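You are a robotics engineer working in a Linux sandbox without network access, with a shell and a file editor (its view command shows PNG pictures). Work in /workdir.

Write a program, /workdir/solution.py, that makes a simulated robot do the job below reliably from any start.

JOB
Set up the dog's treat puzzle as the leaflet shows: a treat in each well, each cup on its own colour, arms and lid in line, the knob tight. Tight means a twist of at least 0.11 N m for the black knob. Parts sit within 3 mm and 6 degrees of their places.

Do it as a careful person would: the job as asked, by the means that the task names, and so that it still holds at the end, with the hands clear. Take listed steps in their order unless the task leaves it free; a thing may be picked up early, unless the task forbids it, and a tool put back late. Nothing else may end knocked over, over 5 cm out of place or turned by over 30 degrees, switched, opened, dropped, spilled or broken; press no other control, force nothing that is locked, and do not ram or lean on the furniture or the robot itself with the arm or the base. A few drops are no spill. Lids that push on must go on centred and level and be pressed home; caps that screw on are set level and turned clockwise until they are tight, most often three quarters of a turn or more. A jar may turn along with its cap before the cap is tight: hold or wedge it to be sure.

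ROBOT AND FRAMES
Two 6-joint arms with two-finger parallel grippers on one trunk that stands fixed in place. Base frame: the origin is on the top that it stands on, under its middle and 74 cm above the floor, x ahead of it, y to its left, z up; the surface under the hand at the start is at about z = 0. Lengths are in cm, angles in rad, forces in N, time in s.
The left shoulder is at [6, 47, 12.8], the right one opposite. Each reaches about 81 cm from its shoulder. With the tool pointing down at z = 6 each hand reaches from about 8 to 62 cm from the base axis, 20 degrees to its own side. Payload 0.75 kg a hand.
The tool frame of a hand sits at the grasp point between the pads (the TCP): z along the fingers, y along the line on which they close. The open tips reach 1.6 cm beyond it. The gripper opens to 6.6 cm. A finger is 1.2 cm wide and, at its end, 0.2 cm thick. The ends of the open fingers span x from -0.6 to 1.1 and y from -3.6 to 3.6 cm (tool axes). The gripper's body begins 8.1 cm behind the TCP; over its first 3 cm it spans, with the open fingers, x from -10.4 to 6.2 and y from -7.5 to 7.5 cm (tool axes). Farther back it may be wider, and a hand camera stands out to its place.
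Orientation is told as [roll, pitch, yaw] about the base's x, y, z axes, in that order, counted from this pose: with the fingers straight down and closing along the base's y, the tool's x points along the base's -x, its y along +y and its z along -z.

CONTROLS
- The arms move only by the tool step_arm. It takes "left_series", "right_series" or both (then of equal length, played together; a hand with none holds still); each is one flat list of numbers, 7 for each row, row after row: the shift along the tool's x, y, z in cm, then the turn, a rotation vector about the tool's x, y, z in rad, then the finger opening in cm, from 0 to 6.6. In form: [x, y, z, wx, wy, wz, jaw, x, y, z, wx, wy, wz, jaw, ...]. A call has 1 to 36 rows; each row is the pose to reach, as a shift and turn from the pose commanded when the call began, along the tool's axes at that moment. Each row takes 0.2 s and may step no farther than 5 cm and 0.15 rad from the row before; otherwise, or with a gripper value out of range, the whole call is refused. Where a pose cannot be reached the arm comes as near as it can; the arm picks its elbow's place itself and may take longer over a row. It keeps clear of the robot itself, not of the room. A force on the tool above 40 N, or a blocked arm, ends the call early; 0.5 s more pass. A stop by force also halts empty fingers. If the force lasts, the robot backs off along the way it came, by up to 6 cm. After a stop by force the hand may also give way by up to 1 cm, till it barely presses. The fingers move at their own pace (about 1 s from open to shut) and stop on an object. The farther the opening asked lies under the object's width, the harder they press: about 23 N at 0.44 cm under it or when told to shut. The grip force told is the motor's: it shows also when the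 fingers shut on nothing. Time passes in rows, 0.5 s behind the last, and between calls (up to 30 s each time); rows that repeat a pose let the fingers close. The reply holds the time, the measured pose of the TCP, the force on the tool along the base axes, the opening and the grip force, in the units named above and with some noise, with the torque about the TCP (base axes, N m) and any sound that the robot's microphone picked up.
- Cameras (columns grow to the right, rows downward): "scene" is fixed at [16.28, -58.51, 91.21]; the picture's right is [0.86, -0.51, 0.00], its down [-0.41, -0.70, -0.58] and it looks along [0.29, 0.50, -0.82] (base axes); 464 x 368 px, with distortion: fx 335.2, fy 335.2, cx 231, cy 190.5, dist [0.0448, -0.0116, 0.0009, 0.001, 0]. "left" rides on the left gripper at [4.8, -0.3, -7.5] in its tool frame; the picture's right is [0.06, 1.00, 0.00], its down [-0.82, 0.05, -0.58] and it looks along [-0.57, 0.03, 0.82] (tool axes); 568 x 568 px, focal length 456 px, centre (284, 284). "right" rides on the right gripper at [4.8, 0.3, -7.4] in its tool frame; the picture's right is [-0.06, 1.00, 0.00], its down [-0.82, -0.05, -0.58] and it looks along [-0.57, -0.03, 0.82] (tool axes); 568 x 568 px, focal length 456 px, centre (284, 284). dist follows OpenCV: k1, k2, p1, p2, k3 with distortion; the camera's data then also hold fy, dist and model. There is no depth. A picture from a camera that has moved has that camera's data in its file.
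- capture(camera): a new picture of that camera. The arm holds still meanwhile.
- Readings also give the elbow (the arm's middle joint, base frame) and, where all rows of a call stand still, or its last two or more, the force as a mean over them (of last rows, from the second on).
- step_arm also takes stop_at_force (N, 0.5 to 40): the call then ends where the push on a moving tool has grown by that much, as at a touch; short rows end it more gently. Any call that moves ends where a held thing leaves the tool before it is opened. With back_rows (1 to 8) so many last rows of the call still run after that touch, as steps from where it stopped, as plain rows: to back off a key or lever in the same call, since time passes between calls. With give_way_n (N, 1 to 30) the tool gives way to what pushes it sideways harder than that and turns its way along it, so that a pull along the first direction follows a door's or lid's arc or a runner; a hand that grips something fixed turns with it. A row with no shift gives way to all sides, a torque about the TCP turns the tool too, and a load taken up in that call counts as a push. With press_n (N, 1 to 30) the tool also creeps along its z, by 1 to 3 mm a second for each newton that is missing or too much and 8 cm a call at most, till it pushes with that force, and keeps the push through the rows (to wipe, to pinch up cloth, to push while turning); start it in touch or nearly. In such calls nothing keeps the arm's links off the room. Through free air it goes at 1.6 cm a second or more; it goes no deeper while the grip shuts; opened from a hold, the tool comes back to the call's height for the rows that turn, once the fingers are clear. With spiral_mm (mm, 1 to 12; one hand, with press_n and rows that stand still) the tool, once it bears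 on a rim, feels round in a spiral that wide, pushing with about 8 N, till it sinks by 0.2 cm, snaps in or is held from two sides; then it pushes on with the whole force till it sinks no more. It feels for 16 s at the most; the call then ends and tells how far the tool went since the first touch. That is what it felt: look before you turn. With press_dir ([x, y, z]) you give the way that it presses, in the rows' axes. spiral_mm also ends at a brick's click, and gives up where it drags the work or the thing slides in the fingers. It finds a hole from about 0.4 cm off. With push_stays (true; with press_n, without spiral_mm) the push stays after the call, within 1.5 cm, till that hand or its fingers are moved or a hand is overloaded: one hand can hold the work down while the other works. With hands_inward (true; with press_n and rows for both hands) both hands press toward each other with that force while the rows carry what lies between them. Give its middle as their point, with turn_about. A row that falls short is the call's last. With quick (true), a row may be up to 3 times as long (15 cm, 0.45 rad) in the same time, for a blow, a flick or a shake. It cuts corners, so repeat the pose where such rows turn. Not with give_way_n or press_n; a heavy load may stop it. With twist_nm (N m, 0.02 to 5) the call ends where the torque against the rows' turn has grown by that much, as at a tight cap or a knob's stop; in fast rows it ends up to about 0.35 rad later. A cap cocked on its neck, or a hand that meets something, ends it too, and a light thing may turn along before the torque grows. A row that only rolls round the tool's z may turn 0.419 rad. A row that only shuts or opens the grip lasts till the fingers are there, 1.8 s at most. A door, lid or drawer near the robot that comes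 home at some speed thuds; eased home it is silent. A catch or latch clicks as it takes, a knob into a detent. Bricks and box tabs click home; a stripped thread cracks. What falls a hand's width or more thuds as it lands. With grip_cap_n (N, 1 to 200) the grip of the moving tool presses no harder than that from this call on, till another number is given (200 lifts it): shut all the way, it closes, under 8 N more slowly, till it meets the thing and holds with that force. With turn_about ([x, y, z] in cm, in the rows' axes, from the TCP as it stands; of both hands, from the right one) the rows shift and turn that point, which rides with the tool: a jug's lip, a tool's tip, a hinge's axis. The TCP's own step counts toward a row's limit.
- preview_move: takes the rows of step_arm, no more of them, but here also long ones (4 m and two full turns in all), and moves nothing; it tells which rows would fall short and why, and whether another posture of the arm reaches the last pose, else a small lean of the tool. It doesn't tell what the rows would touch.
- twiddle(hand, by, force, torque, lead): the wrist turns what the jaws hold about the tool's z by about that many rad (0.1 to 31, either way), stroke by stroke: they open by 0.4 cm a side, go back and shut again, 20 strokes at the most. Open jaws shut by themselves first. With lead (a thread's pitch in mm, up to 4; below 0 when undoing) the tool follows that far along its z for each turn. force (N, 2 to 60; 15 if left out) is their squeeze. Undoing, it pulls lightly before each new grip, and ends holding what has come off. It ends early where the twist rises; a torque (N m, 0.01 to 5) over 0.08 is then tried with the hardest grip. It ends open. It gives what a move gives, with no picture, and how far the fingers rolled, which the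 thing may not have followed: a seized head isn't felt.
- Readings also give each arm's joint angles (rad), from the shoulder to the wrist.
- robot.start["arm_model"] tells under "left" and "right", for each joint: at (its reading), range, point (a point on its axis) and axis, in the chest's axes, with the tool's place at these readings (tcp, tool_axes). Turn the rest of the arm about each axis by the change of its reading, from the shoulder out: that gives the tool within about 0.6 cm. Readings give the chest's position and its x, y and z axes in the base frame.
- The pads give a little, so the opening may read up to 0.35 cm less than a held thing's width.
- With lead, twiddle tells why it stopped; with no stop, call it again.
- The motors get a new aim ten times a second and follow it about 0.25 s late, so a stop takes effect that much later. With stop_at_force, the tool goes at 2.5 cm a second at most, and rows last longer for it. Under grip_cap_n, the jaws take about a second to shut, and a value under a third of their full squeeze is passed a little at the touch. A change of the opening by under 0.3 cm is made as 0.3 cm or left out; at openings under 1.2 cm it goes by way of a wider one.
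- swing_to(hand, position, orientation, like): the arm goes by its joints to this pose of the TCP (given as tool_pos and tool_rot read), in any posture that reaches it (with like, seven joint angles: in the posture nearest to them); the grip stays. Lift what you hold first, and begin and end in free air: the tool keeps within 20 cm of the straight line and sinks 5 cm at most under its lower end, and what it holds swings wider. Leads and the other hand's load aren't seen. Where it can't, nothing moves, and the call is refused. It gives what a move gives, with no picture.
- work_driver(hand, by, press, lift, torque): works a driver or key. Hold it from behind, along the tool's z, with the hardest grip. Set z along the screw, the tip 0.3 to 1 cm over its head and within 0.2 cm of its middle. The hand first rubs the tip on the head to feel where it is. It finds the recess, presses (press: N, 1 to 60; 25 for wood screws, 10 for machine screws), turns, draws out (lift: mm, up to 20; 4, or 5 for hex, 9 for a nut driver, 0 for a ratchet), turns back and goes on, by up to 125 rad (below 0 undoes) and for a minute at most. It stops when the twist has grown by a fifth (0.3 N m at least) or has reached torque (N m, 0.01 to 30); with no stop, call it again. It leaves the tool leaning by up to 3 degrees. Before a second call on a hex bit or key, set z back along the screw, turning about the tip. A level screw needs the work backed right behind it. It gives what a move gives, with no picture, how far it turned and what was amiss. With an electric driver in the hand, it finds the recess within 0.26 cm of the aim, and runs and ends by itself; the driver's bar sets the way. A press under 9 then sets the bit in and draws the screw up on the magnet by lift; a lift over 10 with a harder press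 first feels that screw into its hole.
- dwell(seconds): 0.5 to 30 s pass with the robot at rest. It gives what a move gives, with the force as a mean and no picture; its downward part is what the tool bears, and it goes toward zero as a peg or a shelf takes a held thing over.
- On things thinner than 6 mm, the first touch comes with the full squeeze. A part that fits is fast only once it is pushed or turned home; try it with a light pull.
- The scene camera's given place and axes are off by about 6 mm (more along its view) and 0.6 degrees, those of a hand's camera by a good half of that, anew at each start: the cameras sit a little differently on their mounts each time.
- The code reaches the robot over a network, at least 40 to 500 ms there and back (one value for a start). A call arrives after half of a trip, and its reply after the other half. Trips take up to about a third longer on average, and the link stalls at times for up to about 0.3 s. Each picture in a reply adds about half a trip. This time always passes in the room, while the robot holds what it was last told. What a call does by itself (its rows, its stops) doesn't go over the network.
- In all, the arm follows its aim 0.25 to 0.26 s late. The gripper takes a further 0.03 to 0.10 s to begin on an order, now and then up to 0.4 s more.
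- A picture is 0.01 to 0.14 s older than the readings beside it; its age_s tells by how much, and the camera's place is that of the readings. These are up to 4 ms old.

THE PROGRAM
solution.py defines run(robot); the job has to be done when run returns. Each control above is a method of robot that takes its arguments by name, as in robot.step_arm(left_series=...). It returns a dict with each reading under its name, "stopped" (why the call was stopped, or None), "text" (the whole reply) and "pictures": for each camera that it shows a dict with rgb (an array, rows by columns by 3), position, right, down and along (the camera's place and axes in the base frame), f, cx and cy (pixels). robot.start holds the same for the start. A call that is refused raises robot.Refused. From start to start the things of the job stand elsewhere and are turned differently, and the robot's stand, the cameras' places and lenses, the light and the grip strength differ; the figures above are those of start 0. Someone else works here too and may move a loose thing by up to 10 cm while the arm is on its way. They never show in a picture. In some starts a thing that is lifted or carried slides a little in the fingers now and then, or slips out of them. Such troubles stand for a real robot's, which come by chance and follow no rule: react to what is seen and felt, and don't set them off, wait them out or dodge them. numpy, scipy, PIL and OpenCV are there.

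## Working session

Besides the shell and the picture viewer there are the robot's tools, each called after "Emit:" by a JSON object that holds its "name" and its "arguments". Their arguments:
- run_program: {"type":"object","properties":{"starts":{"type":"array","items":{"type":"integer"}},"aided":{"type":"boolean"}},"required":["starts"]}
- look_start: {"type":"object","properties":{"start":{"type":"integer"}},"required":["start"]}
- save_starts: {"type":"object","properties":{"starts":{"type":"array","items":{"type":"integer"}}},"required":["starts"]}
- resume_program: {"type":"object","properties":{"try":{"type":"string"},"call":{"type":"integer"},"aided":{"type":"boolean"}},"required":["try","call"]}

Start 0 reads:
time: 0.0
left_tool_pos: [28.72, 0.11, 21.34]
left_tool_rot: [0.021, 0.013, -0.01]
left_contact_force: [1.1, -0.8, -0.1]
left_moment: [0.03, 0.05, 0.0]
left_opening: 6.6
left_gripper_force: 0.0
left_joint angles: [1.119, 0.719, 0.0, 0.518, 0.002, 1.93, 1.108]
left_elbow: [16.59, 25.2, 31.49]
right_tool_pos: [30.88, -28.24, 30.65]
right_tool_rot: [-0.01, 0.015, 0.002]
right_contact_force: [-0.2, -0.1, 0.4]
right_moment: [-0.02, -0.01, 0.0]
right_opening: 6.6
right_gripper_force: 0.0
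right_joint angles: [0.646, -0.115, 0.0, 1.44, 0.002, 1.836, 0.642]
right_elbow: [7.91, -45.5, 43.29]
chest position: [0.02, -0.01, 12.81]
chest axes: [[1.0, -0.0002, 0.0], [0.0002, 1.0, 0.0], [0.0, 0.0, 1.0]]
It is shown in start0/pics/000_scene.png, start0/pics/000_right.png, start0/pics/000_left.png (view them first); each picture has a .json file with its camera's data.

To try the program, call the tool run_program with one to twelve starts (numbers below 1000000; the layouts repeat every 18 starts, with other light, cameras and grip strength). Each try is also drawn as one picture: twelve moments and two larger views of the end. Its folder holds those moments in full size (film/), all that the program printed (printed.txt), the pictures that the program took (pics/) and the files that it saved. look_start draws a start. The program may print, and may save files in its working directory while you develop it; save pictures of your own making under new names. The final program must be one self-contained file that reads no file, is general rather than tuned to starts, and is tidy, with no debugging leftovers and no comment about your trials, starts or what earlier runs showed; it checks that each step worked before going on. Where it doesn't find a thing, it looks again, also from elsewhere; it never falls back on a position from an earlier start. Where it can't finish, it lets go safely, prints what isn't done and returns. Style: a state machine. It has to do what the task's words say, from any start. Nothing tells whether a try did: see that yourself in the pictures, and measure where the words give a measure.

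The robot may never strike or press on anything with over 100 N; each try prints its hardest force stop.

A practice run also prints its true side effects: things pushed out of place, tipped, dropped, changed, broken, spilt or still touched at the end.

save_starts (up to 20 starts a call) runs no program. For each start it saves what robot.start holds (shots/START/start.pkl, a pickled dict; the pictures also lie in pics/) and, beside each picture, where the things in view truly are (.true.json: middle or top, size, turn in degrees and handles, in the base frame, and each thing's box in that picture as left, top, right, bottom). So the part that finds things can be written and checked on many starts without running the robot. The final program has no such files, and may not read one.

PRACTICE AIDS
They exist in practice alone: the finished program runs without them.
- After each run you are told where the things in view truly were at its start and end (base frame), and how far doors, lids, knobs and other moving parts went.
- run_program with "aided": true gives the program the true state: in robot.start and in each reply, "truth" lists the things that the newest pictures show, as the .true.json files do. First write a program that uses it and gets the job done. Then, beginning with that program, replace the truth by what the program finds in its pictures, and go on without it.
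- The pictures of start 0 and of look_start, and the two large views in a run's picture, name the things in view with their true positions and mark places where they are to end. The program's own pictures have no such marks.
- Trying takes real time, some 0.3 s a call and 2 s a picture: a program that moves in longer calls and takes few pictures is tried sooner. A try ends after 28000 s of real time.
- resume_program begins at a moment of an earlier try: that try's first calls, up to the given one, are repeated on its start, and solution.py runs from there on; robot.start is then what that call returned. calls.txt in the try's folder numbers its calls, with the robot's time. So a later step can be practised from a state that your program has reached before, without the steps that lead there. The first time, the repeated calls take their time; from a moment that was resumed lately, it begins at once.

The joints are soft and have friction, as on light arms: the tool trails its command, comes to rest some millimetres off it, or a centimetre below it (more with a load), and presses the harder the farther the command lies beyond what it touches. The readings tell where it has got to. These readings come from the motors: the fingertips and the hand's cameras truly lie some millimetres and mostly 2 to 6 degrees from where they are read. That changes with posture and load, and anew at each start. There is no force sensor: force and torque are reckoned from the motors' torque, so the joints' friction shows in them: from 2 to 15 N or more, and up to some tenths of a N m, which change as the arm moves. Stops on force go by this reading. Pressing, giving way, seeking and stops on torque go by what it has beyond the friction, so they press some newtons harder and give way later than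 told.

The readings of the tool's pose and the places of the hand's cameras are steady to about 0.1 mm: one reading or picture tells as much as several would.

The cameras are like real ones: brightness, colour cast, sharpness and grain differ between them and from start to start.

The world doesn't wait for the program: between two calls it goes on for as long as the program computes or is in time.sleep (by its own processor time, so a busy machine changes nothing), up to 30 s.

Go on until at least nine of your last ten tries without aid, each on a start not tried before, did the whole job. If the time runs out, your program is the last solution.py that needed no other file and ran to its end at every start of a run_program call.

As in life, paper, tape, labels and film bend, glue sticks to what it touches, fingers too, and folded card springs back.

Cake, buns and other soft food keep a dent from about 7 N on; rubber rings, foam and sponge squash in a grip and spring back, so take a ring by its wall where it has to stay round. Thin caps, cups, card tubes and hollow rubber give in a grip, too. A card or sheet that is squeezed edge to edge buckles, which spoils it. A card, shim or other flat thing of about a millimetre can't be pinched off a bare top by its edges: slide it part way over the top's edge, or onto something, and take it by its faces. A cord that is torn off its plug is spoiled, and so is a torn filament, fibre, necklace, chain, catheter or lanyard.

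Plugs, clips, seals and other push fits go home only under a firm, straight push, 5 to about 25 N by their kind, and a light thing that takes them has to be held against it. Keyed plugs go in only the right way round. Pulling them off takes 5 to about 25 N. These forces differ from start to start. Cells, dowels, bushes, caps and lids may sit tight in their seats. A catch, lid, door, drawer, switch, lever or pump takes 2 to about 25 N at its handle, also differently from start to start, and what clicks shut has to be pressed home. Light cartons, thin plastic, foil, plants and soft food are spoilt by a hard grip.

```bash
cd /workdir; ls -laR . | head -50; cat start0/pics/*.json; nproc; python3 -c "import cv2, scipy, numpy, sys; print(cv2.__version__, scipy.__version__, numpy.__version__, sys.version)"
```

```text
.:
total 16
drwxr-xr-x  4 agent agent 4096 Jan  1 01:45 .
drwxr-xr-x 22 root  root  4096 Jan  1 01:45 ..
drwxr-xr-x  2 agent agent 4096 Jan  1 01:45 pics
drwxr-xr-x  3 agent agent 4096 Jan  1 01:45 start0

./pics:
total 8
drwxr-xr-x 2 agent agent 4096 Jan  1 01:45 .
drwxr-xr-x 4 agent agent 4096 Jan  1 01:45 ..

./start0:
total 12
drwxr-xr-x 3 agent agent 4096 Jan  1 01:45 .
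drwxr-xr-x 4 agent agent 4096 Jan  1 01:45 ..
drwxr-xr-x 2 agent agent 4096 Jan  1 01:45 pics

./start0/pics:
total 1148
drwxr-xr-x 2 agent agent   4096 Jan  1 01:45 .
drwxr-xr-x 3 agent agent   4096 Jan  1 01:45 ..
-rw-r--r-- 1 agent agent    193 Jan  1  1970 000_left.json
-rw-r--r-- 1 agent agent 408580 Jan  1  1970 000_left.png
-rw-r--r-- 1 agent agent    197 Jan  1  1970 000_right.json
-rw-r--r-- 1 agent agent 442148 Jan  1  1970 000_right.png
-rw-r--r-- 1 agent agent    273 Jan  1  1970 000_scene.json
-rw-r--r-- 1 agent agent 300833 Jan  1  1970 000_scene.png
{"position": [24.01, -0.3, 28.9], "right": [-0.0482, 0.9985, 0.0221], "down": [0.8243, 0.0273, 0.5655], "along": [0.5641, 0.0455, -0.8245], "f": 456.3, "cx": 284.0, "cy": 284.0, "age_s": 0.033}{"position": [26.06, -27.86, 38.15], "right": [0.0582, 0.9982, -0.0105], "down": [0.826, -0.0423, 0.5621], "along": [0.5607, -0.0414, -0.8269], "f": 456.3, "cx": 284.0, "cy": 284.0, "age_s": 0.041}{"position": [16.28, -58.51, 91.21], "right": [0.8614, -0.5079, 0.0], "down": [-0.4142, -0.7025, -0.5787], "along": [0.2939, 0.4985, -0.8155], "f": 335.2, "cx": 231.0, "cy": 190.5, "fy": 335.2, "dist": [0.0448, -0.0116, 0.0009, 0.001, 0], "model": "radial", "age_s": 0.092}2
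4.12.0 1.16.1 2.3.5 3.13.15 (main, Aug  5 2026, 12:25:43) [GCC 15.3.0]
```

View /workdir/start0/pics/000_scene.png

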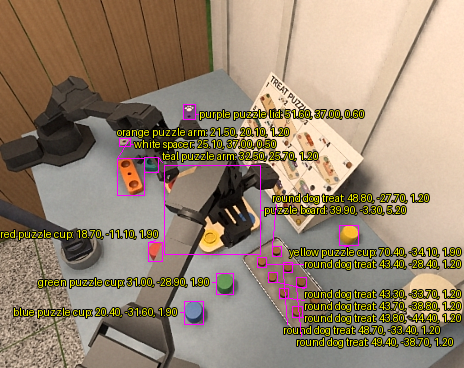

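View /workdir/start0/pics/000_right.png

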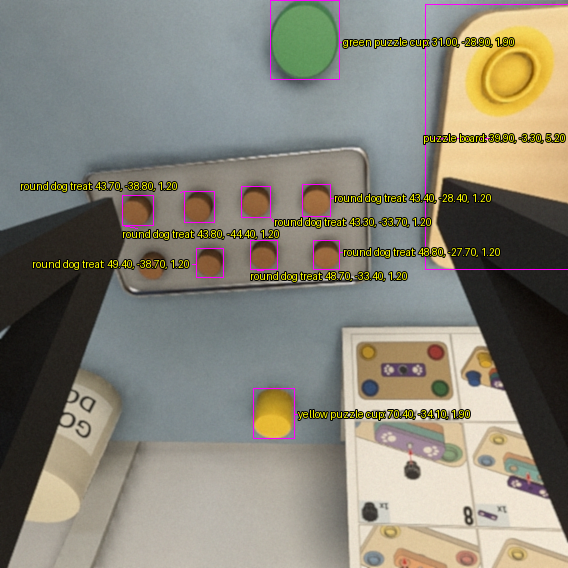

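View /workdir/start0/pics/000_left.png

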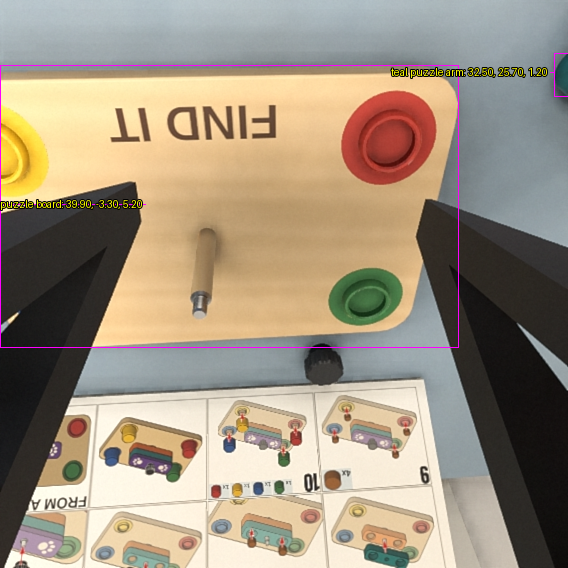

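Emit:
{"name": "save_starts", "arguments": {"starts": [0,1,2,3,4,5,6,7,8,9,10,11,12,13,14,15,16,17]}}

```text
shots/0: start.pkl, pics/000_scene.true.json, pics/000_right.true.json, pics/000_left.true.json
shots/1: start.pkl, pics/000_scene.true.json, pics/000_right.true.json, pics/000_left.true.json
shots/2: start.pkl, pics/000_scene.true.json, pics/000_right.true.json, pics/000_left.true.json
shots/3: start.pkl, pics/000_scene.true.json, pics/000_right.true.json, pics/000_left.true.json
shots/4: start.pkl, pics/000_scene.true.json, pics/000_right.true.json, pics/000_left.true.json
shots/5: start.pkl, pics/000_scene.true.json, pics/000_right.true.json, pics/000_left.true.json
shots/6: start.pkl, pics/000_scene.true.json, pics/000_right.true.json, pics/000_left.true.json
shots/7: start.pkl, pics/000_scene.true.json, pics/000_right.true.json, pics/000_left.true.json
shots/8: start.pkl, pics/000_scene.true.json, pics/000_right.true.json, pics/000_left.true.json
shots/9: start.pkl, pics/000_scene.true.json, pics/000_right.true.json, pics/000_left.true.json
shots/10: start.pkl, pics/000_scene.true.json, pics/000_right.true.json, pics/000_left.true.json
shots/11: start.pkl, pics/000_scene.true.json, pics/000_right.true.json, pics/000_left.true.json
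shots/12: start.pkl, pics/000_scene.true.json, pics/000_right.true.json, pics/000_left.true.json
shots/13: start.pkl, pics/000_scene.true.json, pics/000_right.true.json, pics/000_left.true.json
shots/14: start.pkl, pics/000_scene.true.json, pics/000_right.true.json, pics/000_left.true.json
shots/15: start.pkl, pics/000_scene.true.json, pics/000_right.true.json, pics/000_left.true.json
shots/16: start.pkl, pics/000_scene.true.json, pics/000_right.true.json, pics/000_left.true.json
shots/17: start.pkl, pics/000_scene.true.json, pics/000_right.true.json, pics/000_left.true.json
```

Emit:
{"name": "look_start", "arguments": {"start": 1}}

```text
time: 0.0
left_tool_pos: [39.62, 47.04, 27.39]
left_tool_rot: [0.002, 0.019, -0.003]
left_contact_force: [-0.3, 0.0, -0.4]
left_moment: [-0.01, 0.01, 0.0]
left_opening: 6.61
left_gripper_force: 0.1
left_joint angles: [0.0, -0.054, 0.0, 1.484, -0.002, 1.733, -0.005]
left_elbow: [10.3, 46.99, 43.11]
right_tool_pos: [30.52, -36.53, 28.08]
right_tool_rot: [-0.009, 0.015, 0.0]
right_contact_force: [-0.3, -0.9, 0.5]
right_moment: [-0.02, -0.04, 0.0]
right_opening: 6.61
right_gripper_force: 0.1
right_joint angles: [0.405, -0.281, 0.0, 1.691, -0.002, 1.749, 0.403]
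right_elbow: [3.6, -48.01, 43.3]
chest position: [0.01, 0.0, 12.79]
chest axes: [[1.0, -0.0002, 0.0], [0.0002, 1.0, 0.0], [0.0, 0.0, 1.0]]
pictures: runs/002_start1/pics/000_scene.png, runs/002_start1/pics/000_right.png, runs/002_start1/pics/000_left.png
```

```bash
cd /workdir; ls -R shots/0; python3 -c "
import pickle,pprint
s=pickle.load(open('shots/0/start.pkl','rb'))
for k,v in s.items():
    if k=='pictures':
        for c,p in v.items(): print(c,{a:(b.shape if a=='rgb' else b) for a,b in p.items()})
    else: print(k); pprint.pprint(v,width=200)
"; for f in shots/0/pics/*.true.json; do echo $f; cat $f; echo; done
```

```text
shots/0:
pics
start.pkl

shots/0/pics:
000_left.json
000_left.png
000_left.true.json
000_right.json
000_right.png
000_right.true.json
000_scene.json
000_scene.png
000_scene.true.json
stopped
None
text
('time: 0.0\n'
 'left_tool_pos: [28.72, 0.11, 21.34]\n'
 'left_tool_rot: [0.021, 0.013, -0.01]\n'
 'left_contact_force: [1.1, -0.8, -0.1]\n'
 'left_moment: [0.03, 0.05, 0.0]\n'
 'left_opening: 6.6\n'
 'left_gripper_force: 0.0\n'
 'left_joint angles: [1.119, 0.719, 0.0, 0.518, 0.002, 1.93, 1.108]\n'
 'left_elbow: [16.59, 25.2, 31.49]\n'
 'right_tool_pos: [30.88, -28.24, 30.65]\n'
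 'right_tool_rot: [-0.01, 0.015, 0.002]\n'
 'right_contact_force: [-0.2, -0.1, 0.4]\n'
 'right_moment: [-0.02, -0.01, 0.0]\n'
 'right_opening: 6.6\n'
 'right_gripper_force: 0.0\n'
 'right_joint angles: [0.646, -0.115, 0.0, 1.44, 0.002, 1.836, 0.642]\n'
 'right_elbow: [7.91, -45.5, 43.29]\n'
 'chest position: [0.02, -0.01, 12.81]\n'
 'chest axes: [[1.0, -0.0002, 0.0], [0.0002, 1.0, 0.0], [0.0, 0.0, 1.0]]')
time
0.0
left_tool_pos
[28.72, 0.11, 21.34]
left_tool_rot
[0.021, 0.013, -0.01]
left_contact_force
[1.1, -0.8, -0.1]
left_moment
[0.03, 0.05, 0.0]
left_opening
6.6
left_gripper_force
0.0
left_joint angles
[1.119, 0.719, 0.0, 0.518, 0.002, 1.93, 1.108]
left_elbow
[16.59, 25.2, 31.49]
right_tool_pos
[30.88, -28.24, 30.65]
right_tool_rot
[-0.01, 0.015, 0.002]
right_contact_force
[-0.2, -0.1, 0.4]
right_moment
[-0.02, -0.01, 0.0]
right_opening
6.6
right_gripper_force
0.0
right_joint angles
[0.646, -0.115, 0.0, 1.44, 0.002, 1.836, 0.642]
right_elbow
[7.91, -45.5, 43.29]
chest position
[0.02, -0.01, 12.81]
chest axes
[[1.0, -0.0002, 0.0], [0.0002, 1.0, 0.0], [0.0, 0.0, 1.0]]
scene {'position': array([ 16.28, -58.51,  91.21]), 'right': array([ 0.8614, -0.5079,  0.    ]), 'down': array([-0.4142, -0.7025, -0.5787]), 'along': array([ 0.2939,  0.4985, -0.8155]), 'f': 335.2, 'cx': 231.0, 'cy': 190.5, 'fy': 335.2, 'dist': array([ 0.0448, -0.0116,  0.0009,  0.001 ,  0.    ]), 'model': 'radial', 'age_s': 0.092, 'rgb': (368, 464, 3)}
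right {'position': array([ 26.06, -27.86,  38.15]), 'right': array([ 0.0582,  0.9982, -0.0105]), 'down': array([ 0.826 , -0.0423,  0.5621]), 'along': array([ 0.5607, -0.0414, -0.8269]), 'f': 456.3, 'cx': 284.0, 'cy': 284.0, 'age_s': 0.041, 'rgb': (568, 568, 3)}
left {'position': array([24.01, -0.3 , 28.9 ]), 'right': array([-0.0482,  0.9985,  0.0221]), 'down': array([0.8243, 0.0273, 0.5655]), 'along': array([ 0.5641,  0.0455, -0.8245]), 'f': 456.3, 'cx': 284.0, 'cy': 284.0, 'age_s': 0.033, 'rgb': (568, 568, 3)}
arm_model
{'left': {'at': [1.11911, 0.71838, 0.0, 0.51801, 0.00192, 1.92964, 1.10881],
          'axis': [[0.0, 0.0, -1.0], [0.8997, 0.4366, 0.0], [0.0, 0.0, 0.0], [0.8997, 0.4366, 0.0], [-0.4124, 0.8498, -0.3283], [0.8999, 0.436, -0.0018], [0.0122, -0.0212, 0.9997]],
          'point': [[6.0, 47.0, -4.8], [6.0, 47.0, 0.0], [6.0, 47.0, 0.0], [16.58, 25.2, 18.67], [24.82, 8.21, 25.24], [28.95, -0.29, 28.52], [28.82, -0.07, 18.05]],
          'range': [[-3.05433, 3.05433], [-1.81514, 1.22173], [0.0, 0.0], [0.03491, 3.10669], [-3.05433, 3.05433], [-1.8326, 2.19911], [-3.05433, 3.05433]],
          'slides': [False, False, False, False, False, False, False],
          'tcp': [28.71, 0.13, 8.55],
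          'tool_axes': [[-0.9999, 0.01, 0.0116], [0.0103, 0.9997, 0.0211], [-0.0114, 0.0212, -0.9997]]},
 'right': {'at': [0.64542, -0.11589, 0.0, 1.44007, 0.00122, 1.83609, 0.64211],
           'axis': [[0.0, 0.0, 1.0], [-0.6015, 0.7989, 0.0], [0.0, 0.0, 0.0], [-0.6015, 0.7989, 0.0], [0.7747, 0.5833, 0.2442], [-0.6017, 0.7987, 0.0012], [-0.0157, -0.0103, -0.9998]],
           'point': [[6.0, -47.0, -4.8], [6.0, -47.0, 0.0], [6.0, -47.0, 0.0], [7.95, -45.53, 30.49], [23.45, -33.86, 35.37], [31.2, -28.03, 37.82], [31.03, -28.14, 27.34]],
           'range': [[-3.05433, 3.05433], [-1.81514, 1.22173], [0.0, 0.0], [0.03491, 3.10669], [-3.05433, 3.05433], [-1.8326, 2.19911], [-3.05433, 3.05433]],
           'slides': [False, False, False, False, False, False, False],
           'tcp': [30.89, -28.24, 17.85],
           'tool_axes': [[-0.9999, -0.0027, 0.0149], [-0.0029, 0.9999, -0.0102], [-0.0149, -0.0103, -0.9998]]}}
shots/0/pics/000_left.true.json
{"time_s": 0.0, "things": [{"name": "puzzle board", "centre": [39.9, -3.3, 5.2], "size": [31.0, 20.0, 10.3], "yaw": -89.0, "tilt": 0, "foot_top_z": [0.0, 10.3], "box": [0, 65, 458, 347]}, {"name": "red puzzle cup", "centre": [18.7, -11.1, 1.9], "size": [4.7, 4.7, 3.8], "yaw": 32.0, "tilt": 0, "foot_top_z": [0.0, 3.8]}, {"name": "yellow puzzle cup", "centre": [70.4, -34.1, 1.9], "size": [4.7, 4.7, 3.8], "yaw": 169.0, "tilt": 0, "foot_top_z": [0.0, 3.8]}, {"name": "blue puzzle cup", "centre": [20.4, -31.6, 1.9], "size": [4.7, 4.7, 3.8], "yaw": -76.0, "tilt": 0, "foot_top_z": [0.0, 3.8]}, {"name": "green puzzle cup", "centre": [31.0, -28.9, 1.9], "size": [4.7, 4.7, 3.8], "yaw": -37.0, "tilt": 0, "foot_top_z": [0.0, 3.8]}, {"name": "white spacer", "centre": [25.1, 37.0, 0.5], "size": [3.6, 3.6, 0.9], "yaw": -103.0, "tilt": 0, "foot_top_z":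 [0.0, 0.9]}, {"name": "orange puzzle arm", "centre": [21.5, 20.1, 1.2], "size": [14.4, 4.8, 2.3], "yaw": 86.0, "tilt": 0, "foot_top_z": [0.0, 2.3]}, {"name": "teal puzzle arm", "centre": [32.5, 25.7, 1.2], "size": [14.4, 4.8, 2.3], "yaw": -122.0, "tilt": 0, "foot_top_z": [0.0, 2.3], "box": [554, 53, 568, 96]}, {"name": "purple puzzle lid", "centre": [51.6, 37.0, 0.6], "size": [14.4, 4.8, 1.2], "yaw": 64.0, "tilt": 0, "foot_top_z": [0.0, 1.2]}, {"name": "round dog treat", "centre": [43.4, -28.4, 1.2], "size": [2.4, 2.4, 1.6], "yaw": -87.0, "tilt": 0, "foot_top_z": [0.4, 2.0]}, {"name": "round dog treat", "centre": [43.3, -33.7, 1.2], "size": [2.4, 2.4, 1.6], "yaw": -87.0, "tilt": 0, "foot_top_z": [0.4, 2.0]}, {"name": "round dog treat", "centre": [43.7, -38.8, 1.2], "size": [2.4, 2.4, 1.6], "yaw": -87.0, "tilt": 0, "foot_top_z": [0.4, 2.0]}, {"name": "round dog treat", "centre": [43.8, -44.4, 1.2], "size": [2.4, 2.4, 1.6], "yaw": -87.0, "tilt": 0, "foot_top_z": [0.4, 2.0]}, {"name": "round dog treat", "centre": [48.8, -27.7, 1.2], "size": [2.4, 2.4, 1.6], "yaw": -87.0, "tilt": 0, "foot_top_z": [0.4, 2.0]}, {"name": "round dog treat", "centre": [48.7, -33.4, 1.2], "size": [2.4, 2.4, 1.6], "yaw": -87.0, "tilt": 0, "foot_top_z": [0.4, 2.0]}, {"name": "round dog treat", "centre": [49.4, -38.7, 1.2], "size": [2.4, 2.4, 1.6], "yaw": -87.0, "tilt": 0, "foot_top_z": [0.4, 2.0]}]}
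shots/0/pics/000_right.true.json
{"time_s": 0.0, "things": [{"name": "puzzle board", "centre": [39.9, -3.3, 5.2], "size": [31.0, 20.0, 10.3], "yaw": -89.0, "tilt": 0, "foot_top_z": [0.0, 10.3], "box": [425, 4, 568, 269]}, {"name": "red puzzle cup", "centre": [18.7, -11.1, 1.9], "size": [4.7, 4.7, 3.8], "yaw": 32.0, "tilt": 0, "foot_top_z": [0.0, 3.8]}, {"name": "yellow puzzle cup", "centre": [70.4, -34.1, 1.9], "size": [4.7, 4.7, 3.8], "yaw": 169.0, "tilt": 0, "foot_top_z": [0.0, 3.8], "box": [253, 388, 294, 438]}, {"name": "blue puzzle cup", "centre": [20.4, -31.6, 1.9], "size": [4.7, 4.7, 3.8], "yaw": -76.0, "tilt": 0, "foot_top_z": [0.0, 3.8]}, {"name": "green puzzle cup", "centre": [31.0, -28.9, 1.9], "size": [4.7, 4.7, 3.8], "yaw": -37.0, "tilt": 0, "foot_top_z": [0.0, 3.8], "box": [270, 0, 339, 79]}, {"name": "white spacer", "centre": [25.1, 37.0, 0.5], "size": [3.6, 3.6, 0.9], "yaw": -103.0, "tilt": 0, "foot_top_z": [0.0, 0.9]}, {"name": "orange puzzle arm", "centre": [21.5, 20.1, 1.2], "size": [14.4, 4.8, 2.3], "yaw": 86.0, "tilt": 0, "foot_top_z": [0.0, 2.3]}, {"name": "teal puzzle arm", "centre": [32.5, 25.7, 1.2], "size": [14.4, 4.8, 2.3], "yaw": -122.0, "tilt": 0, "foot_top_z": [0.0, 2.3]}, {"name": "purple puzzle lid", "centre": [51.6, 37.0, 0.6], "size": [14.4, 4.8, 1.2], "yaw": 64.0, "tilt": 0, "foot_top_z": [0.0, 1.2]}, {"name": "round dog treat", "centre": [43.4, -28.4, 1.2], "size": [2.4, 2.4, 1.6], "yaw": -87.0, "tilt": 0, "foot_top_z": [0.4, 2.0], "box": [302, 184, 330, 216]}, {"name": "round dog treat", "centre": [43.3, -33.7, 1.2], "size": [2.4, 2.4, 1.6], "yaw": -87.0, "tilt": 0, "foot_top_z": [0.4, 2.0], "box": [241, 186, 270, 217]}, {"name": "round dog treat", "centre": [43.7, -38.8, 1.2], "size": [2.4, 2.4, 1.6], "yaw": -87.0, "tilt": 0, "foot_top_z":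 [0.4, 2.0], "box": [184, 191, 214, 222]}, {"name": "round dog treat", "centre": [43.8, -44.4, 1.2], "size": [2.4, 2.4, 1.6], "yaw": -87.0, "tilt": 0, "foot_top_z": [0.4, 2.0], "box": [122, 195, 153, 225]}, {"name": "round dog treat", "centre": [48.8, -27.7, 1.2], "size": [2.4, 2.4, 1.6], "yaw": -87.0, "tilt": 0, "foot_top_z": [0.4, 2.0], "box": [313, 240, 339, 269]}, {"name": "round dog treat", "centre": [48.7, -33.4, 1.2], "size": [2.4, 2.4, 1.6], "yaw": -87.0, "tilt": 0, "foot_top_z": [0.4, 2.0], "box": [250, 240, 277, 269]}, {"name": "round dog treat", "centre": [49.4, -38.7, 1.2], "size": [2.4, 2.4, 1.6], "yaw": -87.0, "tilt": 0, "foot_top_z": [0.4, 2.0], "box": [196, 248, 223, 277]}]}
shots/0/pics/000_scene.true.json
{"time_s": 0.0, "things": [{"name": "puzzle board", "centre": [39.9, -3.3, 5.2], "size": [31.0, 20.0, 10.3], "yaw": -89.0, "tilt": 0, "foot_top_z": [0.0, 10.3], "box": [164, 165, 260, 254]}, {"name": "red puzzle cup", "centre": [18.7, -11.1, 1.9], "size": [4.7, 4.7, 3.8], "yaw": 32.0, "tilt": 0, "foot_top_z": [0.0, 3.8], "box": [148, 242, 162, 261]}, {"name": "yellow puzzle cup", "centre": [70.4, -34.1, 1.9], "size": [4.7, 4.7, 3.8], "yaw": 169.0, "tilt": 0, "foot_top_z": [0.0, 3.8], "box": [339, 225, 358, 245]}, {"name": "blue puzzle cup", "centre": [20.4, -31.6, 1.9], "size": [4.7, 4.7, 3.8], "yaw": -76.0, "tilt": 0, "foot_top_z": [0.0, 3.8], "box": [184, 301, 203, 324]}, {"name": "green puzzle cup", "centre": [31.0, -28.9, 1.9], "size": [4.7, 4.7, 3.8], "yaw": -37.0, "tilt": 0, "foot_top_z": [0.0, 3.8], "box": [216, 273, 233, 294]}, {"name": "white spacer", "centre": [25.1, 37.0, 0.5], "size": [3.6, 3.6, 0.9], "yaw": -103.0, "tilt": 0, "foot_top_z": [0.0, 0.9], "box": [119, 138, 130, 146]}, {"name": "orange puzzle arm", "centre": [21.5, 20.1, 1.2],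 "size": [14.4, 4.8, 2.3], "yaw": 86.0, "tilt": 0, "foot_top_z": [0.0, 2.3], "box": [117, 158, 144, 195]}, {"name": "teal puzzle arm", "centre": [32.5, 25.7, 1.2], "size": [14.4, 4.8, 2.3], "yaw": -122.0, "tilt": 0, "foot_top_z": [0.0, 2.3], "box": [144, 157, 158, 172]}, {"name": "purple puzzle lid", "centre": [51.6, 37.0, 0.6], "size": [14.4, 4.8, 1.2], "yaw": 64.0, "tilt": 0, "foot_top_z": [0.0, 1.2], "box": [183, 104, 195, 119]}, {"name": "round dog treat", "centre": [43.4, -28.4, 1.2], "size": [2.4, 2.4, 1.6], "yaw": -87.0, "tilt": 0, "foot_top_z": [0.4, 2.0], "box": [257, 257, 266, 267]}, {"name": "round dog treat", "centre": [43.3, -33.7, 1.2], "size": [2.4, 2.4, 1.6], "yaw": -87.0, "tilt": 0, "foot_top_z": [0.4, 2.0], "box": [268, 272, 277, 282]}, {"name": "round dog treat", "centre": [43.7, -38.8, 1.2], "size": [2.4, 2.4, 1.6], "yaw": -87.0, "tilt": 0, "foot_top_z": [0.4, 2.0], "box": [279, 288, 288, 298]}, {"name": "round dog treat", "centre": [43.8, -44.4, 1.2], "size": [2.4, 2.4, 1.6], "yaw": -87.0, "tilt": 0, "foot_top_z": [0.4, 2.0], "box": [292, 306, 302, 317]}, {"name": "round dog treat", "centre": [48.8, -27.7, 1.2], "size": [2.4, 2.4, 1.6], "yaw": -87.0, "tilt": 0, "foot_top_z": [0.4, 2.0], "box": [272, 246, 281, 256]}, {"name": "round dog treat", "centre": [48.7, -33.4, 1.2], "size": [2.4, 2.4, 1.6], "yaw": -87.0, "tilt": 0, "foot_top_z": [0.4, 2.0], "box": [283, 262, 292, 272]}, {"name": "round dog treat", "centre": [49.4, -38.7, 1.2], "size": [2.4, 2.4, 1.6], "yaw": -87.0, "tilt": 0, "foot_top_z": [0.4, 2.0], "box": [296, 277, 306, 287]}]}
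```

View /workdir/runs/002_start1/pics/000_scene.png

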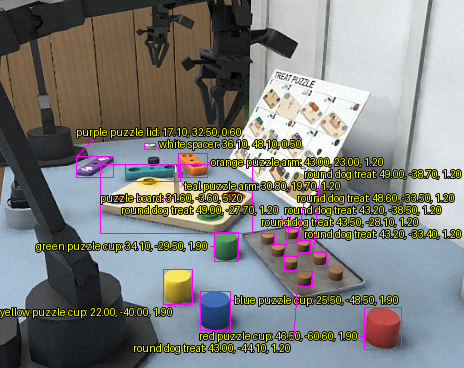

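```bash
cd /workdir; mkdir -p dev; cat > dev/mont.py <<'E'
import pickle, numpy as np, cv2
for cam in ['scene','left','right']:
  for part in range(2):
    ims=[]
    for s in range(part*9,part*9+9):
        d=pickle.load(open(f'shots/{s}/start.pkl','rb'))
        im=d['pictures'][cam]['rgb'][:,:,::-1].copy()
        im=cv2.resize(im,(600,476) if cam=='scene' else (500,500),interpolation=cv2.INTER_CUBIC)
        cv2.putText(im,str(s),(5,25),0,1,(0,0,255),2)
        ims.append(im)
    cv2.imwrite(f'dev/m_{cam}{part}.png',np.vstack([np.hstack(ims[i*3:i*3+3]) for i in range(3)]))
E
python3 dev/mont.py; python3 - <<'E'
import json,pickle
for s in range(18):
    th={}
    d=pickle.load(open(f'/workdir/shots/{s}/start.pkl','rb'))
    print('---',s,d['left_tool_pos'],d['right_tool_pos'],d['pictures']['scene']['position'],d['pictures']['scene']['f'],d['pictures']['left']['f'],d['pictures']['right']['f'],d['pictures']['left']['rgb'].shape,d['pictures']['scene']['rgb'].shape, d['chest position'], list(d['pictures']['left'].keys())[7:])
    t=json.load(open(f'/workdir/shots/{s}/pics/000_scene.true.json'))['things']
    n=0
    for x in t:
        if 'treat' in x['name']:
            n+=1
            if n>1: continue
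        print('  ',x['name'],x['centre'],x['size'],x['yaw'],x['tilt'],{k:v for k,v in x.items() if k not in('name','centre','size','yaw','tilt','box','foot_top_z')})
    print('  treats',n)
E
```

```text
--- 0 [28.72, 0.11, 21.34] [30.88, -28.24, 30.65] [ 16.28 -58.51  91.21] 335.2 456.3 456.3 (568, 568, 3) (368, 464, 3) [0.02, -0.01, 12.81] ['age_s', 'rgb']
   puzzle board [39.9, -3.3, 5.2] [31.0, 20.0, 10.3] -89.0 0 {}
   red puzzle cup [18.7, -11.1, 1.9] [4.7, 4.7, 3.8] 32.0 0 {}
   yellow puzzle cup [70.4, -34.1, 1.9] [4.7, 4.7, 3.8] 169.0 0 {}
   blue puzzle cup [20.4, -31.6, 1.9] [4.7, 4.7, 3.8] -76.0 0 {}
   green puzzle cup [31.0, -28.9, 1.9] [4.7, 4.7, 3.8] -37.0 0 {}
   white spacer [25.1, 37.0, 0.5] [3.6, 3.6, 0.9] -103.0 0 {}
   orange puzzle arm [21.5, 20.1, 1.2] [14.4, 4.8, 2.3] 86.0 0 {}
   teal puzzle arm [32.5, 25.7, 1.2] [14.4, 4.8, 2.3] -122.0 0 {}
   purple puzzle lid [51.6, 37.0, 0.6] [14.4, 4.8, 1.2] 64.0 0 {}
   round dog treat [43.4, -28.4, 1.2] [2.4, 2.4, 1.6] -87.0 0 {}
  treats 7
--- 1 [39.62, 47.04, 27.39] [30.52, -36.53, 28.08] [   4.89 -110.01   46.22] 502.9 456.3 456.3 (568, 568, 3) (368, 464, 3) [0.01, 0.0, 12.79] ['age_s', 'rgb']
   puzzle board [31.6, -3.6, 5.2] [31.0, 20.0, 10.3] 136.0 0 {}
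   red puzzle cup [46.5, -60.6, 1.9] [4.7, 4.7, 3.8] 146.0 0 {}
   yellow puzzle cup [22.0, -40.0, 1.9] [4.7, 4.7, 3.8] -116.0 0 {}
   blue puzzle cup [25.5, -48.5, 1.9] [4.7, 4.7, 3.8] 99.0 0 {}
   green puzzle cup [34.1, -29.5, 1.9] [4.7, 4.7, 3.8] -80.0 0 {}
   white spacer [36.1, 48.1, 0.5] [3.6, 3.6, 0.9] -139.0 0 {}
   orange puzzle arm [43.0, 23.0, 1.2] [14.4, 4.8, 2.3] -90.0 0 {}
   teal puzzle arm [30.8, 19.7, 1.2] [14.4, 4.8, 2.3] 173.0 0 {}
   purple puzzle lid [17.1, 32.5, 0.6] [14.4, 4.8, 1.2] -124.0 0 {}
   round dog treat [43.5, -28.1, 1.2] [2.4, 2.4, 1.6] -90.0 0 {}
  treats 7
--- 2 [34.87, 4.83, 21.39] [39.03, -32.58, 26.62] [ 8.0000e-02 -2.7130e+01  1.1458e+02] 446.4 456.3 456.3 (568, 568, 3) (368, 464, 3) [-0.0, -0.01, 12.8] ['age_s', 'rgb']
   puzzle board [35.0, 0.0, 5.2] [31.0, 20.0, 10.3] -90.0 0 {}
   yellow puzzle cup [13.1, -9.9, 1.9] [4.7, 4.7, 3.8] -77.0 0 {}
   blue puzzle cup [20.2, -17.9, 1.9] [4.7, 4.7, 3.8] 120.0 0 {}
   green puzzle cup [30.2, -21.0, 1.9] [4.7, 4.7, 3.8] 87.0 0 {}
   white spacer [50.2, 32.7, 0.5] [3.6, 3.6, 0.9] -5.0 0 {}
   orange puzzle arm [42.5, 26.6, 1.2] [14.4, 4.8, 2.3] -85.0 0 {}
   teal puzzle arm [25.9, 25.2, 1.2] [14.4, 4.8, 2.3] 162.0 0 {}
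   purple puzzle lid [20.7, 44.0, 0.6] [14.4, 4.8, 1.2] 54.0 0 {}
   round dog treat [40.5, -24.6, 1.2] [2.4, 2.4, 1.6] -90.0 0 {}
  treats 8
--- 3 [39.54, 47.06, 23.25] [33.67, -37.85, 23.98] [-48.07 -94.75  90.42] 504.4 456.3 456.3 (568, 568, 3) (368, 464, 3) [-0.0, -0.01, 12.82] ['age_s', 'rgb']
   puzzle board [34.5, -8.6, 5.2] [31.0, 20.0, 10.3] 12.0 0 {}
   red puzzle cup [38.1, -58.4, 1.9] [4.7, 4.7, 3.8] -63.0 0 {}
   yellow puzzle cup [17.8, -29.2, 1.9] [4.7, 4.7, 3.8] 107.0 0 {}
   blue puzzle cup [29.7, -35.3, 1.9] [4.7, 4.7, 3.8] 124.0 0 {}
   green puzzle cup [27.9, -47.2, 1.9] [4.7, 4.7, 3.8] 128.0 0 {}
   white spacer [55.1, 26.5, 0.5] [3.6, 3.6, 0.9] 4.0 0 {}
   orange puzzle arm [43.4, 16.5, 1.2] [14.4, 4.8, 2.3] 16.0 0 {}
   teal puzzle arm [20.6, 24.1, 1.2] [14.4, 4.8, 2.3] 68.0 0 {}
   purple puzzle lid [48.5, 46.4, 0.6] [14.4, 4.8, 1.2] 155.0 0 {}
   round dog treat [44.8, -28.9, 1.2] [2.4, 2.4, 1.6] -89.0 0 {}
  treats 7
--- 4 [39.51, 47.03, 25.43] [34.39, -31.96, 26.14] [-15.72 -60.75  92.82] 373.0 456.3 456.3 (568, 568, 3) (368, 464, 3) [0.0, 0.01, 12.8] ['age_s', 'rgb']
   puzzle board [34.2, -3.1, 5.2] [31.0, 20.0, 10.3] 5.0 0 {}
   red puzzle cup [34.6, -54.2, 1.9] [4.7, 4.7, 3.8] 28.0 0 {}
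   yellow puzzle cup [27.9, -24.0, 1.9] [4.7, 4.7, 3.8] -69.0 0 {}
   blue puzzle cup [57.6, -29.8, 1.9] [4.7, 4.7, 3.8] -129.0 0 {}
   green puzzle cup [15.4, -34.1, 1.9] [4.7, 4.7, 3.8] -140.0 0 {}
   white spacer [28.6, 31.2, 0.5] [3.6, 3.6, 0.9] 113.0 0 {}
   orange puzzle arm [30.3, 18.6, 1.2] [14.4, 4.8, 2.3] -97.0 0 {}
   teal puzzle arm [34.7, 49.4, 1.2] [14.4, 4.8, 2.3] 38.0 0 {}
   purple puzzle lid [50.8, 37.5, 0.6] [14.4, 4.8, 1.2] 121.0 0 {}
   round dog treat [39.0, -28.4, 1.2] [2.4, 2.4, 1.6] -82.0 0 {}
  treats 7
--- 5 [27.89, 7.53, 26.88] [36.86, -19.53, 21.68] [-22.9  -83.36 108.3 ] 504.4 456.3 456.3 (568, 568, 3) (368, 464, 3) [-0.0, 0.01, 12.8] ['age_s', 'rgb']
   puzzle board [35.0, 7.5, 5.2] [31.0, 20.0, 10.3] 20.0 0 {}
   red puzzle cup [33.2, -24.6, 1.9] [4.7, 4.7, 3.8] 100.0 0 {}
   yellow puzzle cup [40.4, -43.5, 1.9] [4.7, 4.7, 3.8] 161.0 0 {}
   blue puzzle cup [34.2, -32.2, 1.9] [4.7, 4.7, 3.8] 92.0 0 {}
   green puzzle cup [20.3, -16.0, 1.9] [4.7, 4.7, 3.8] 171.0 0 {}
   orange puzzle arm [39.7, 36.7, 1.2] [14.4, 4.8, 2.3] 118.0 0 {}
   teal puzzle arm [22.4, 31.4, 1.2] [14.4, 4.8, 2.3] 144.0 0 {}
   purple puzzle lid [51.8, 33.5, 0.6] [14.4, 4.8, 1.2] -95.0 0 {}
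   round dog treat [45.5, -14.6, 1.2] [2.4, 2.4, 1.6] -90.0 0 {}
  treats 8
--- 6 [33.77, 10.04, 21.57] [30.89, -17.18, 25.21] [-28.31 -60.53 126.71] 467.8 456.3 456.3 (568, 568, 3) (368, 464, 3) [-0.0, 0.01, 12.82] ['age_s', 'rgb']
   puzzle board [36.6, 3.8, 5.2] [31.0, 20.0, 10.3] 80.0 0 {}
   red puzzle cup [30.5, -45.0, 1.9] [4.7, 4.7, 3.8] 157.0 0 {}
   yellow puzzle cup [25.5, -19.9, 1.9] [4.7, 4.7, 3.8] -167.0 0 {}
   blue puzzle cup [16.2, -36.5, 1.9] [4.7, 4.7, 3.8] -93.0 0 {}
   green puzzle cup [13.0, -23.3, 1.9] [4.7, 4.7, 3.8] -173.0 0 {}
   white spacer [26.6, 43.4, 0.5] [3.6, 3.6, 0.9] 173.0 0 {}
   orange puzzle arm [47.8, 33.5, 1.2] [14.4, 4.8, 2.3] -92.0 0 {}
   teal puzzle arm [31.0, 29.1, 1.2] [14.4, 4.8, 2.3] -37.0 0 {}
   round dog treat [43.0, -20.6, 1.2] [2.4, 2.4, 1.6] -96.0 0 {}
  treats 8
--- 7 [28.72, 0.31, 21.47] [33.28, -38.49, 31.5] [ -3.11 -92.75  44.78] 483.9 456.3 456.3 (568, 568, 3) (368, 464, 3) [0.01, 0.01, 12.79] ['age_s', 'rgb']
   puzzle board [35.2, -0.3, 5.2] [31.0, 20.0, 10.3] -169.0 0 {}
   red puzzle cup [52.1, -53.0, 1.9] [4.7, 4.7, 3.8] -4.0 0 {}
   yellow puzzle cup [36.4, -31.5, 1.9] [4.7, 4.7, 3.8] -167.0 0 {}
   blue puzzle cup [26.3, -26.6, 1.9] [4.7, 4.7, 3.8] 22.0 0 {}
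   green puzzle cup [36.2, -49.7, 1.9] [4.7, 4.7, 3.8] -74.0 0 {}
   white spacer [28.7, 44.1, 0.5] [3.6, 3.6, 0.9] 177.0 0 {}
   orange puzzle arm [44.4, 26.4, 1.2] [14.4, 4.8, 2.3] -92.0 0 {}
   teal puzzle arm [27.7, 30.6, 1.2] [14.4, 4.8, 2.3] 3.0 0 {}
   purple puzzle lid [60.7, 32.1, 0.6] [14.4, 4.8, 1.2] 88.0 0 {}
   round dog treat [45.5, -24.6, 1.2] [2.4, 2.4, 1.6] -90.0 0 {}
  treats 7
--- 8 [33.57, 10.86, 21.62] [38.44, -27.9, 21.73] [  8.7  -98.01  37.45] 434.4 456.3 456.3 (568, 568, 3) (368, 464, 3) [0.01, 0.01, 12.8] ['age_s', 'rgb']
   puzzle board [34.4, 6.3, 5.2] [31.0, 20.0, 10.3] -18.0 0 {}
   red puzzle cup [36.2, -52.1, 1.9] [4.7, 4.7, 3.8] -81.0 0 {}
   yellow puzzle cup [27.0, -29.0, 1.9] [4.7, 4.7, 3.8] 96.0 0 {}
   blue puzzle cup [51.8, -43.5, 1.9] [4.7, 4.7, 3.8] -162.0 0 {}
   green puzzle cup [25.2, -16.5, 1.9] [4.7, 4.7, 3.8] 79.0 0 {}
   white spacer [49.6, 30.9, 0.5] [3.6, 3.6, 0.9] 55.0 0 {}
   orange puzzle arm [38.3, 32.5, 1.2] [14.4, 4.8, 2.3] -100.0 0 {}
   teal puzzle arm [21.2, 38.6, 1.2] [14.4, 4.8, 2.3] 91.0 0 {}
   purple puzzle lid [61.9, 33.5, 0.6] [14.4, 4.8, 1.2] 167.0 0 {}
   round dog treat [40.4, -17.8, 1.2] [2.4, 2.4, 1.6] -89.0 0 {}
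  treats 7
--- 9 [28.72, 0.67, 21.47] [38.67, -37.44, 23.98] [-21.15 -91.63 117.2 ] 504.4 456.3 456.3 (568, 568, 3) (368, 464, 3) [-0.0, -0.01, 12.8] ['age_s', 'rgb']
   puzzle board [29.7, -10.3, 5.2] [31.0, 20.0, 10.3] 0.0 0 {}
   red puzzle cup [32.5, -59.4, 1.9] [4.7, 4.7, 3.8] -30.0 0 {}
   yellow puzzle cup [19.3, -35.6, 1.9] [4.7, 4.7, 3.8] 67.0 0 {}
   blue puzzle cup [28.1, -32.6, 1.9] [4.7, 4.7, 3.8] -163.0 0 {}
   green puzzle cup [65.9, -26.1, 1.9] [4.7, 4.7, 3.8] -101.0 0 {}
   white spacer [46.9, 13.6, 0.5] [3.6, 3.6, 0.9] -96.0 0 {}
   orange puzzle arm [25.7, 26.3, 1.2] [14.4, 4.8, 2.3] -73.0 0 {}
   teal puzzle arm [28.3, 9.0, 1.2] [14.4, 4.8, 2.3] -7.0 0 {}
   purple puzzle lid [24.0, 40.0, 0.6] [14.4, 4.8, 1.2] 173.0 0 {}
   round dog treat [42.1, -28.8, 1.2] [2.4, 2.4, 1.6] -93.0 0 {}
  treats 7
--- 10 [34.56, 6.87, 21.53] [29.7, -19.25, 28.8] [ -19.27 -116.74   58.39] 504.4 456.3 456.3 (568, 568, 3) (368, 464, 3) [-0.01, -0.02, 12.79] ['age_s', 'rgb']
   puzzle board [32.5, 5.1, 5.2] [31.0, 20.0, 10.3] -6.0 0 {}
   red puzzle cup [33.5, -49.9, 1.9] [4.7, 4.7, 3.8] -144.0 0 {}
   yellow puzzle cup [22.7, -12.9, 1.9] [4.7, 4.7, 3.8] -115.0 0 {}
   blue puzzle cup [53.4, -37.4, 1.9] [4.7, 4.7, 3.8] 110.0 0 {}
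   green puzzle cup [50.5, -18.2, 1.9] [4.7, 4.7, 3.8] -16.0 0 {}
   white spacer [50.9, 31.5, 0.5] [3.6, 3.6, 0.9] 67.0 0 {}
   orange puzzle arm [42.6, 23.9, 1.2] [14.4, 4.8, 2.3] 9.0 0 {}
   teal puzzle arm [27.2, 37.0, 1.2] [14.4, 4.8, 2.3] -89.0 0 {}
   purple puzzle lid [65.5, 32.1, 0.6] [14.4, 4.8, 1.2] 118.0 0 {}
   round dog treat [36.4, -20.6, 1.2] [2.4, 2.4, 1.6] -90.0 0 {}
  treats 7
--- 11 [33.66, 10.51, 21.6] [36.97, -19.26, 21.67] [-33.65  64.8  118.2 ] 499.7 456.3 456.3 (568, 568, 3) (368, 464, 3) [-0.01, 0.01, 12.8] ['age_s', 'rgb']
   puzzle board [35.6, 5.5, 5.2] [31.0, 20.0, 10.3] 60.0 0 {}
   red puzzle cup [27.6, -40.5, 1.9] [4.7, 4.7, 3.8] -61.0 0 {}
   yellow puzzle cup [49.1, -47.6, 1.9] [4.7, 4.7, 3.8] -154.0 0 {}
   blue puzzle cup [22.1, -28.8, 1.9] [4.7, 4.7, 3.8] -106.0 0 {}
   green puzzle cup [28.9, -17.5, 1.9] [4.7, 4.7, 3.8] -8.0 0 {}
   white spacer [61.9, 35.9, 0.5] [3.6, 3.6, 0.9] 151.0 0 {}
   orange puzzle arm [43.6, 36.2, 1.2] [14.4, 4.8, 2.3] -72.0 0 {}
   teal puzzle arm [30.8, 33.4, 1.2] [14.4, 4.8, 2.3] -122.0 0 {}
   purple puzzle lid [51.7, 49.4, 0.6] [14.4, 4.8, 1.2] 169.0 0 {}
   round dog treat [38.0, -22.2, 1.2] [2.4, 2.4, 1.6] -83.0 0 {}
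  treats 7
--- 12 [34.61, 6.42, 21.51] [29.77, -19.17, 27.68] [  4.42 -91.2   35.24] 434.7 456.3 456.3 (568, 568, 3) (368, 464, 3) [0.0, -0.01, 12.82] ['age_s', 'rgb']
   puzzle board [34.2, 5.2, 5.2] [31.0, 20.0, 10.3] -168.0 0 {}
   red puzzle cup [27.8, -19.7, 1.9] [4.7, 4.7, 3.8] 135.0 0 {}
   yellow puzzle cup [63.7, -20.0, 1.9] [4.7, 4.7, 3.8] 83.0 0 {}
   blue puzzle cup [17.5, -26.0, 1.9] [4.7, 4.7, 3.8] -173.0 0 {}
   green puzzle cup [24.9, -39.7, 1.9] [4.7, 4.7, 3.8] 69.0 0 {}
   white spacer [27.3, 56.1, 0.5] [3.6, 3.6, 0.9] 22.0 0 {}
   orange puzzle arm [40.6, 34.3, 1.2] [14.4, 4.8, 2.3] -66.0 0 {}
   teal puzzle arm [16.3, 27.9, 1.2] [14.4, 4.8, 2.3] -143.0 0 {}
   purple puzzle lid [65.4, 40.1, 0.6] [14.4, 4.8, 1.2] -170.0 0 {}
   round dog treat [40.0, -18.5, 1.2] [2.4, 2.4, 1.6] -86.0 0 {}
  treats 7
--- 13 [34.95, 4.49, 21.47] [35.02, -22.74, 21.8] [-30.05 -87.87  95.87] 504.4 456.3 456.3 (568, 568, 3) (368, 464, 3) [-0.01, 0.01, 12.78] ['age_s', 'rgb']
   puzzle board [36.8, 1.0, 5.2] [31.0, 20.0, 10.3] 69.0 0 {}
   red puzzle cup [21.2, -42.3, 1.9] [4.7, 4.7, 3.8] 91.0 0 {}
   yellow puzzle cup [11.5, -30.8, 1.9] [4.7, 4.7, 3.8] 113.0 0 {}
   blue puzzle cup [20.8, -32.2, 1.9] [4.7, 4.7, 3.8] -178.0 0 {}
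   green puzzle cup [29.0, -29.7, 1.9] [4.7, 4.7, 3.8] -70.0 0 {}
   white spacer [40.6, 23.7, 0.5] [3.6, 3.6, 0.9] -66.0 0 {}
   orange puzzle arm [13.8, 26.0, 1.2] [14.4, 4.8, 2.3] 54.0 0 {}
   teal puzzle arm [37.8, 35.5, 1.2] [14.4, 4.8, 2.3] 33.0 0 {}
   purple puzzle lid [26.4, 54.9, 0.6] [14.4, 4.8, 1.2] -177.0 0 {}
   round dog treat [40.5, -24.6, 1.2] [2.4, 2.4, 1.6] -90.0 0 {}
  treats 7
--- 14 [34.77, 5.91, 23.85] [38.6, -31.78, 26.47] [-21.22 -78.35  46.53] 409.4 456.3 456.3 (568, 568, 3) (368, 464, 3) [0.0, 0.01, 12.81] ['age_s', 'rgb']
   puzzle board [27.9, 9.5, 5.2] [31.0, 20.0, 10.3] 165.0 0 {}
   red puzzle cup [52.6, -41.2, 1.9] [4.7, 4.7, 3.8] 12.0 0 {}
   yellow puzzle cup [22.1, -18.3, 1.9] [4.7, 4.7, 3.8] 96.0 0 {}
   blue puzzle cup [53.3, -24.2, 1.9] [4.7, 4.7, 3.8] 107.0 0 {}
   green puzzle cup [31.5, -45.1, 1.9] [4.7, 4.7, 3.8] 129.0 0 {}
   white spacer [54.9, 46.1, 0.5] [3.6, 3.6, 0.9] 85.0 0 {}
   orange puzzle arm [31.9, 35.2, 1.2] [14.4, 4.8, 2.3] -108.0 0 {}
   teal puzzle arm [26.0, 59.7, 1.2] [14.4, 4.8, 2.3] -91.0 0 {}
   purple puzzle lid [45.9, 38.9, 0.6] [14.4, 4.8, 1.2] -90.0 0 {}
   round dog treat [38.2, -14.4, 1.2] [2.4, 2.4, 1.6] -94.0 0 {}
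  treats 7
--- 15 [28.72, 0.97, 21.46] [29.41, -29.81, 33.53] [ -57.14 -154.19   59.47] 504.4 456.3 456.3 (568, 568, 3) (368, 464, 3) [0.02, 0.0, 12.8] ['age_s', 'rgb']
   puzzle board [28.1, -5.9, 5.2] [31.0, 20.0, 10.3] 149.0 0 {}
   yellow puzzle cup [51.0, -11.1, 1.9] [4.7, 4.7, 3.8] 105.0 0 {}
   blue puzzle cup [23.7, -50.8, 1.9] [4.7, 4.7, 3.8] 67.0 0 {}
   green puzzle cup [19.1, -37.6, 1.9] [4.7, 4.7, 3.8] -78.0 0 {}
   orange puzzle arm [45.9, 24.5, 1.2] [14.4, 4.8, 2.3] 9.0 0 {}
   teal puzzle arm [24.8, 20.8, 1.2] [14.4, 4.8, 2.3] -78.0 0 {}
   purple puzzle lid [42.0, 46.4, 0.6] [14.4, 4.8, 1.2] 121.0 0 {}
   round dog treat [49.4, -33.3, 1.2] [2.4, 2.4, 1.6] -103.0 0 {}
   black knob [28.8, 35.9, 1.4] [3.4, 3.4, 2.8] -104.0 0 {}
  treats 8
--- 16 [28.73, 1.6, 21.51] [37.33, -41.16, 25.05] [-33.24  58.29 129.46] 504.4 456.3 456.3 (568, 568, 3) (368, 464, 3) [0.0, -0.01, 12.8] ['age_s', 'rgb']
   puzzle board [28.2, 2.3, 5.2] [31.0, 20.0, 10.3] -88.0 0 {}
   red puzzle cup [58.5, -27.8, 1.9] [4.7, 4.7, 3.8] -1.0 0 {}
   yellow puzzle cup [46.2, -2.2, 1.9] [4.7, 4.7, 3.8] 173.0 0 {}
   blue puzzle cup [38.1, -53.2, 1.9] [4.7, 4.7, 3.8] -146.0 0 {}
   green puzzle cup [19.2, -32.8, 1.9] [4.7, 4.7, 3.8] 19.0 0 {}
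   white spacer [27.1, 54.1, 0.5] [3.6, 3.6, 0.9] -21.0 0 {}
   orange puzzle arm [37.8, 47.0, 1.2] [14.4, 4.8, 2.3] 93.0 0 {}
   teal puzzle arm [16.5, 31.0, 1.2] [14.4, 4.8, 2.3] 11.0 0 {}
   purple puzzle lid [51.7, 31.1, 0.6] [14.4, 4.8, 1.2] -172.0 0 {}
   round dog treat [41.1, -23.6, 1.2] [2.4, 2.4, 1.6] -112.0 0 {}
  treats 7
--- 17 [39.49, 46.83, 20.23] [34.22, -33.94, 30.71] [-48.57 -80.18  81.41] 504.4 456.3 456.3 (568, 568, 3) (368, 464, 3) [-0.01, 0.0, 12.8] ['age_s', 'rgb']
   puzzle board [20.4, -2.2, 5.2] [31.0, 20.0, 10.3] 76.0 0 {}
   red puzzle cup [19.5, -24.8, 1.9] [4.7, 4.7, 3.8] 111.0 0 {}
   yellow puzzle cup [46.4, -9.4, 1.9] [4.7, 4.7, 3.8] 25.0 0 {}
   blue puzzle cup [64.8, -27.7, 1.9] [4.7, 4.7, 3.8] -171.0 0 {}
   green puzzle cup [28.5, -38.9, 1.9] [4.7, 4.7, 3.8] -76.0 0 {}
   white spacer [29.3, 38.1, 0.5] [3.6, 3.6, 0.9] 114.0 0 {}
   orange puzzle arm [41.5, 13.1, 1.2] [14.4, 4.8, 2.3] -124.0 0 {}
   teal puzzle arm [35.0, 25.2, 1.2] [14.4, 4.8, 2.3] -179.0 0 {}
   purple puzzle lid [53.6, 33.8, 0.6] [14.4, 4.8, 1.2] -103.0 0 {}
   round dog treat [40.7, -26.6, 1.2] [2.4, 2.4, 1.6] -86.0 0 {}
  treats 7
```

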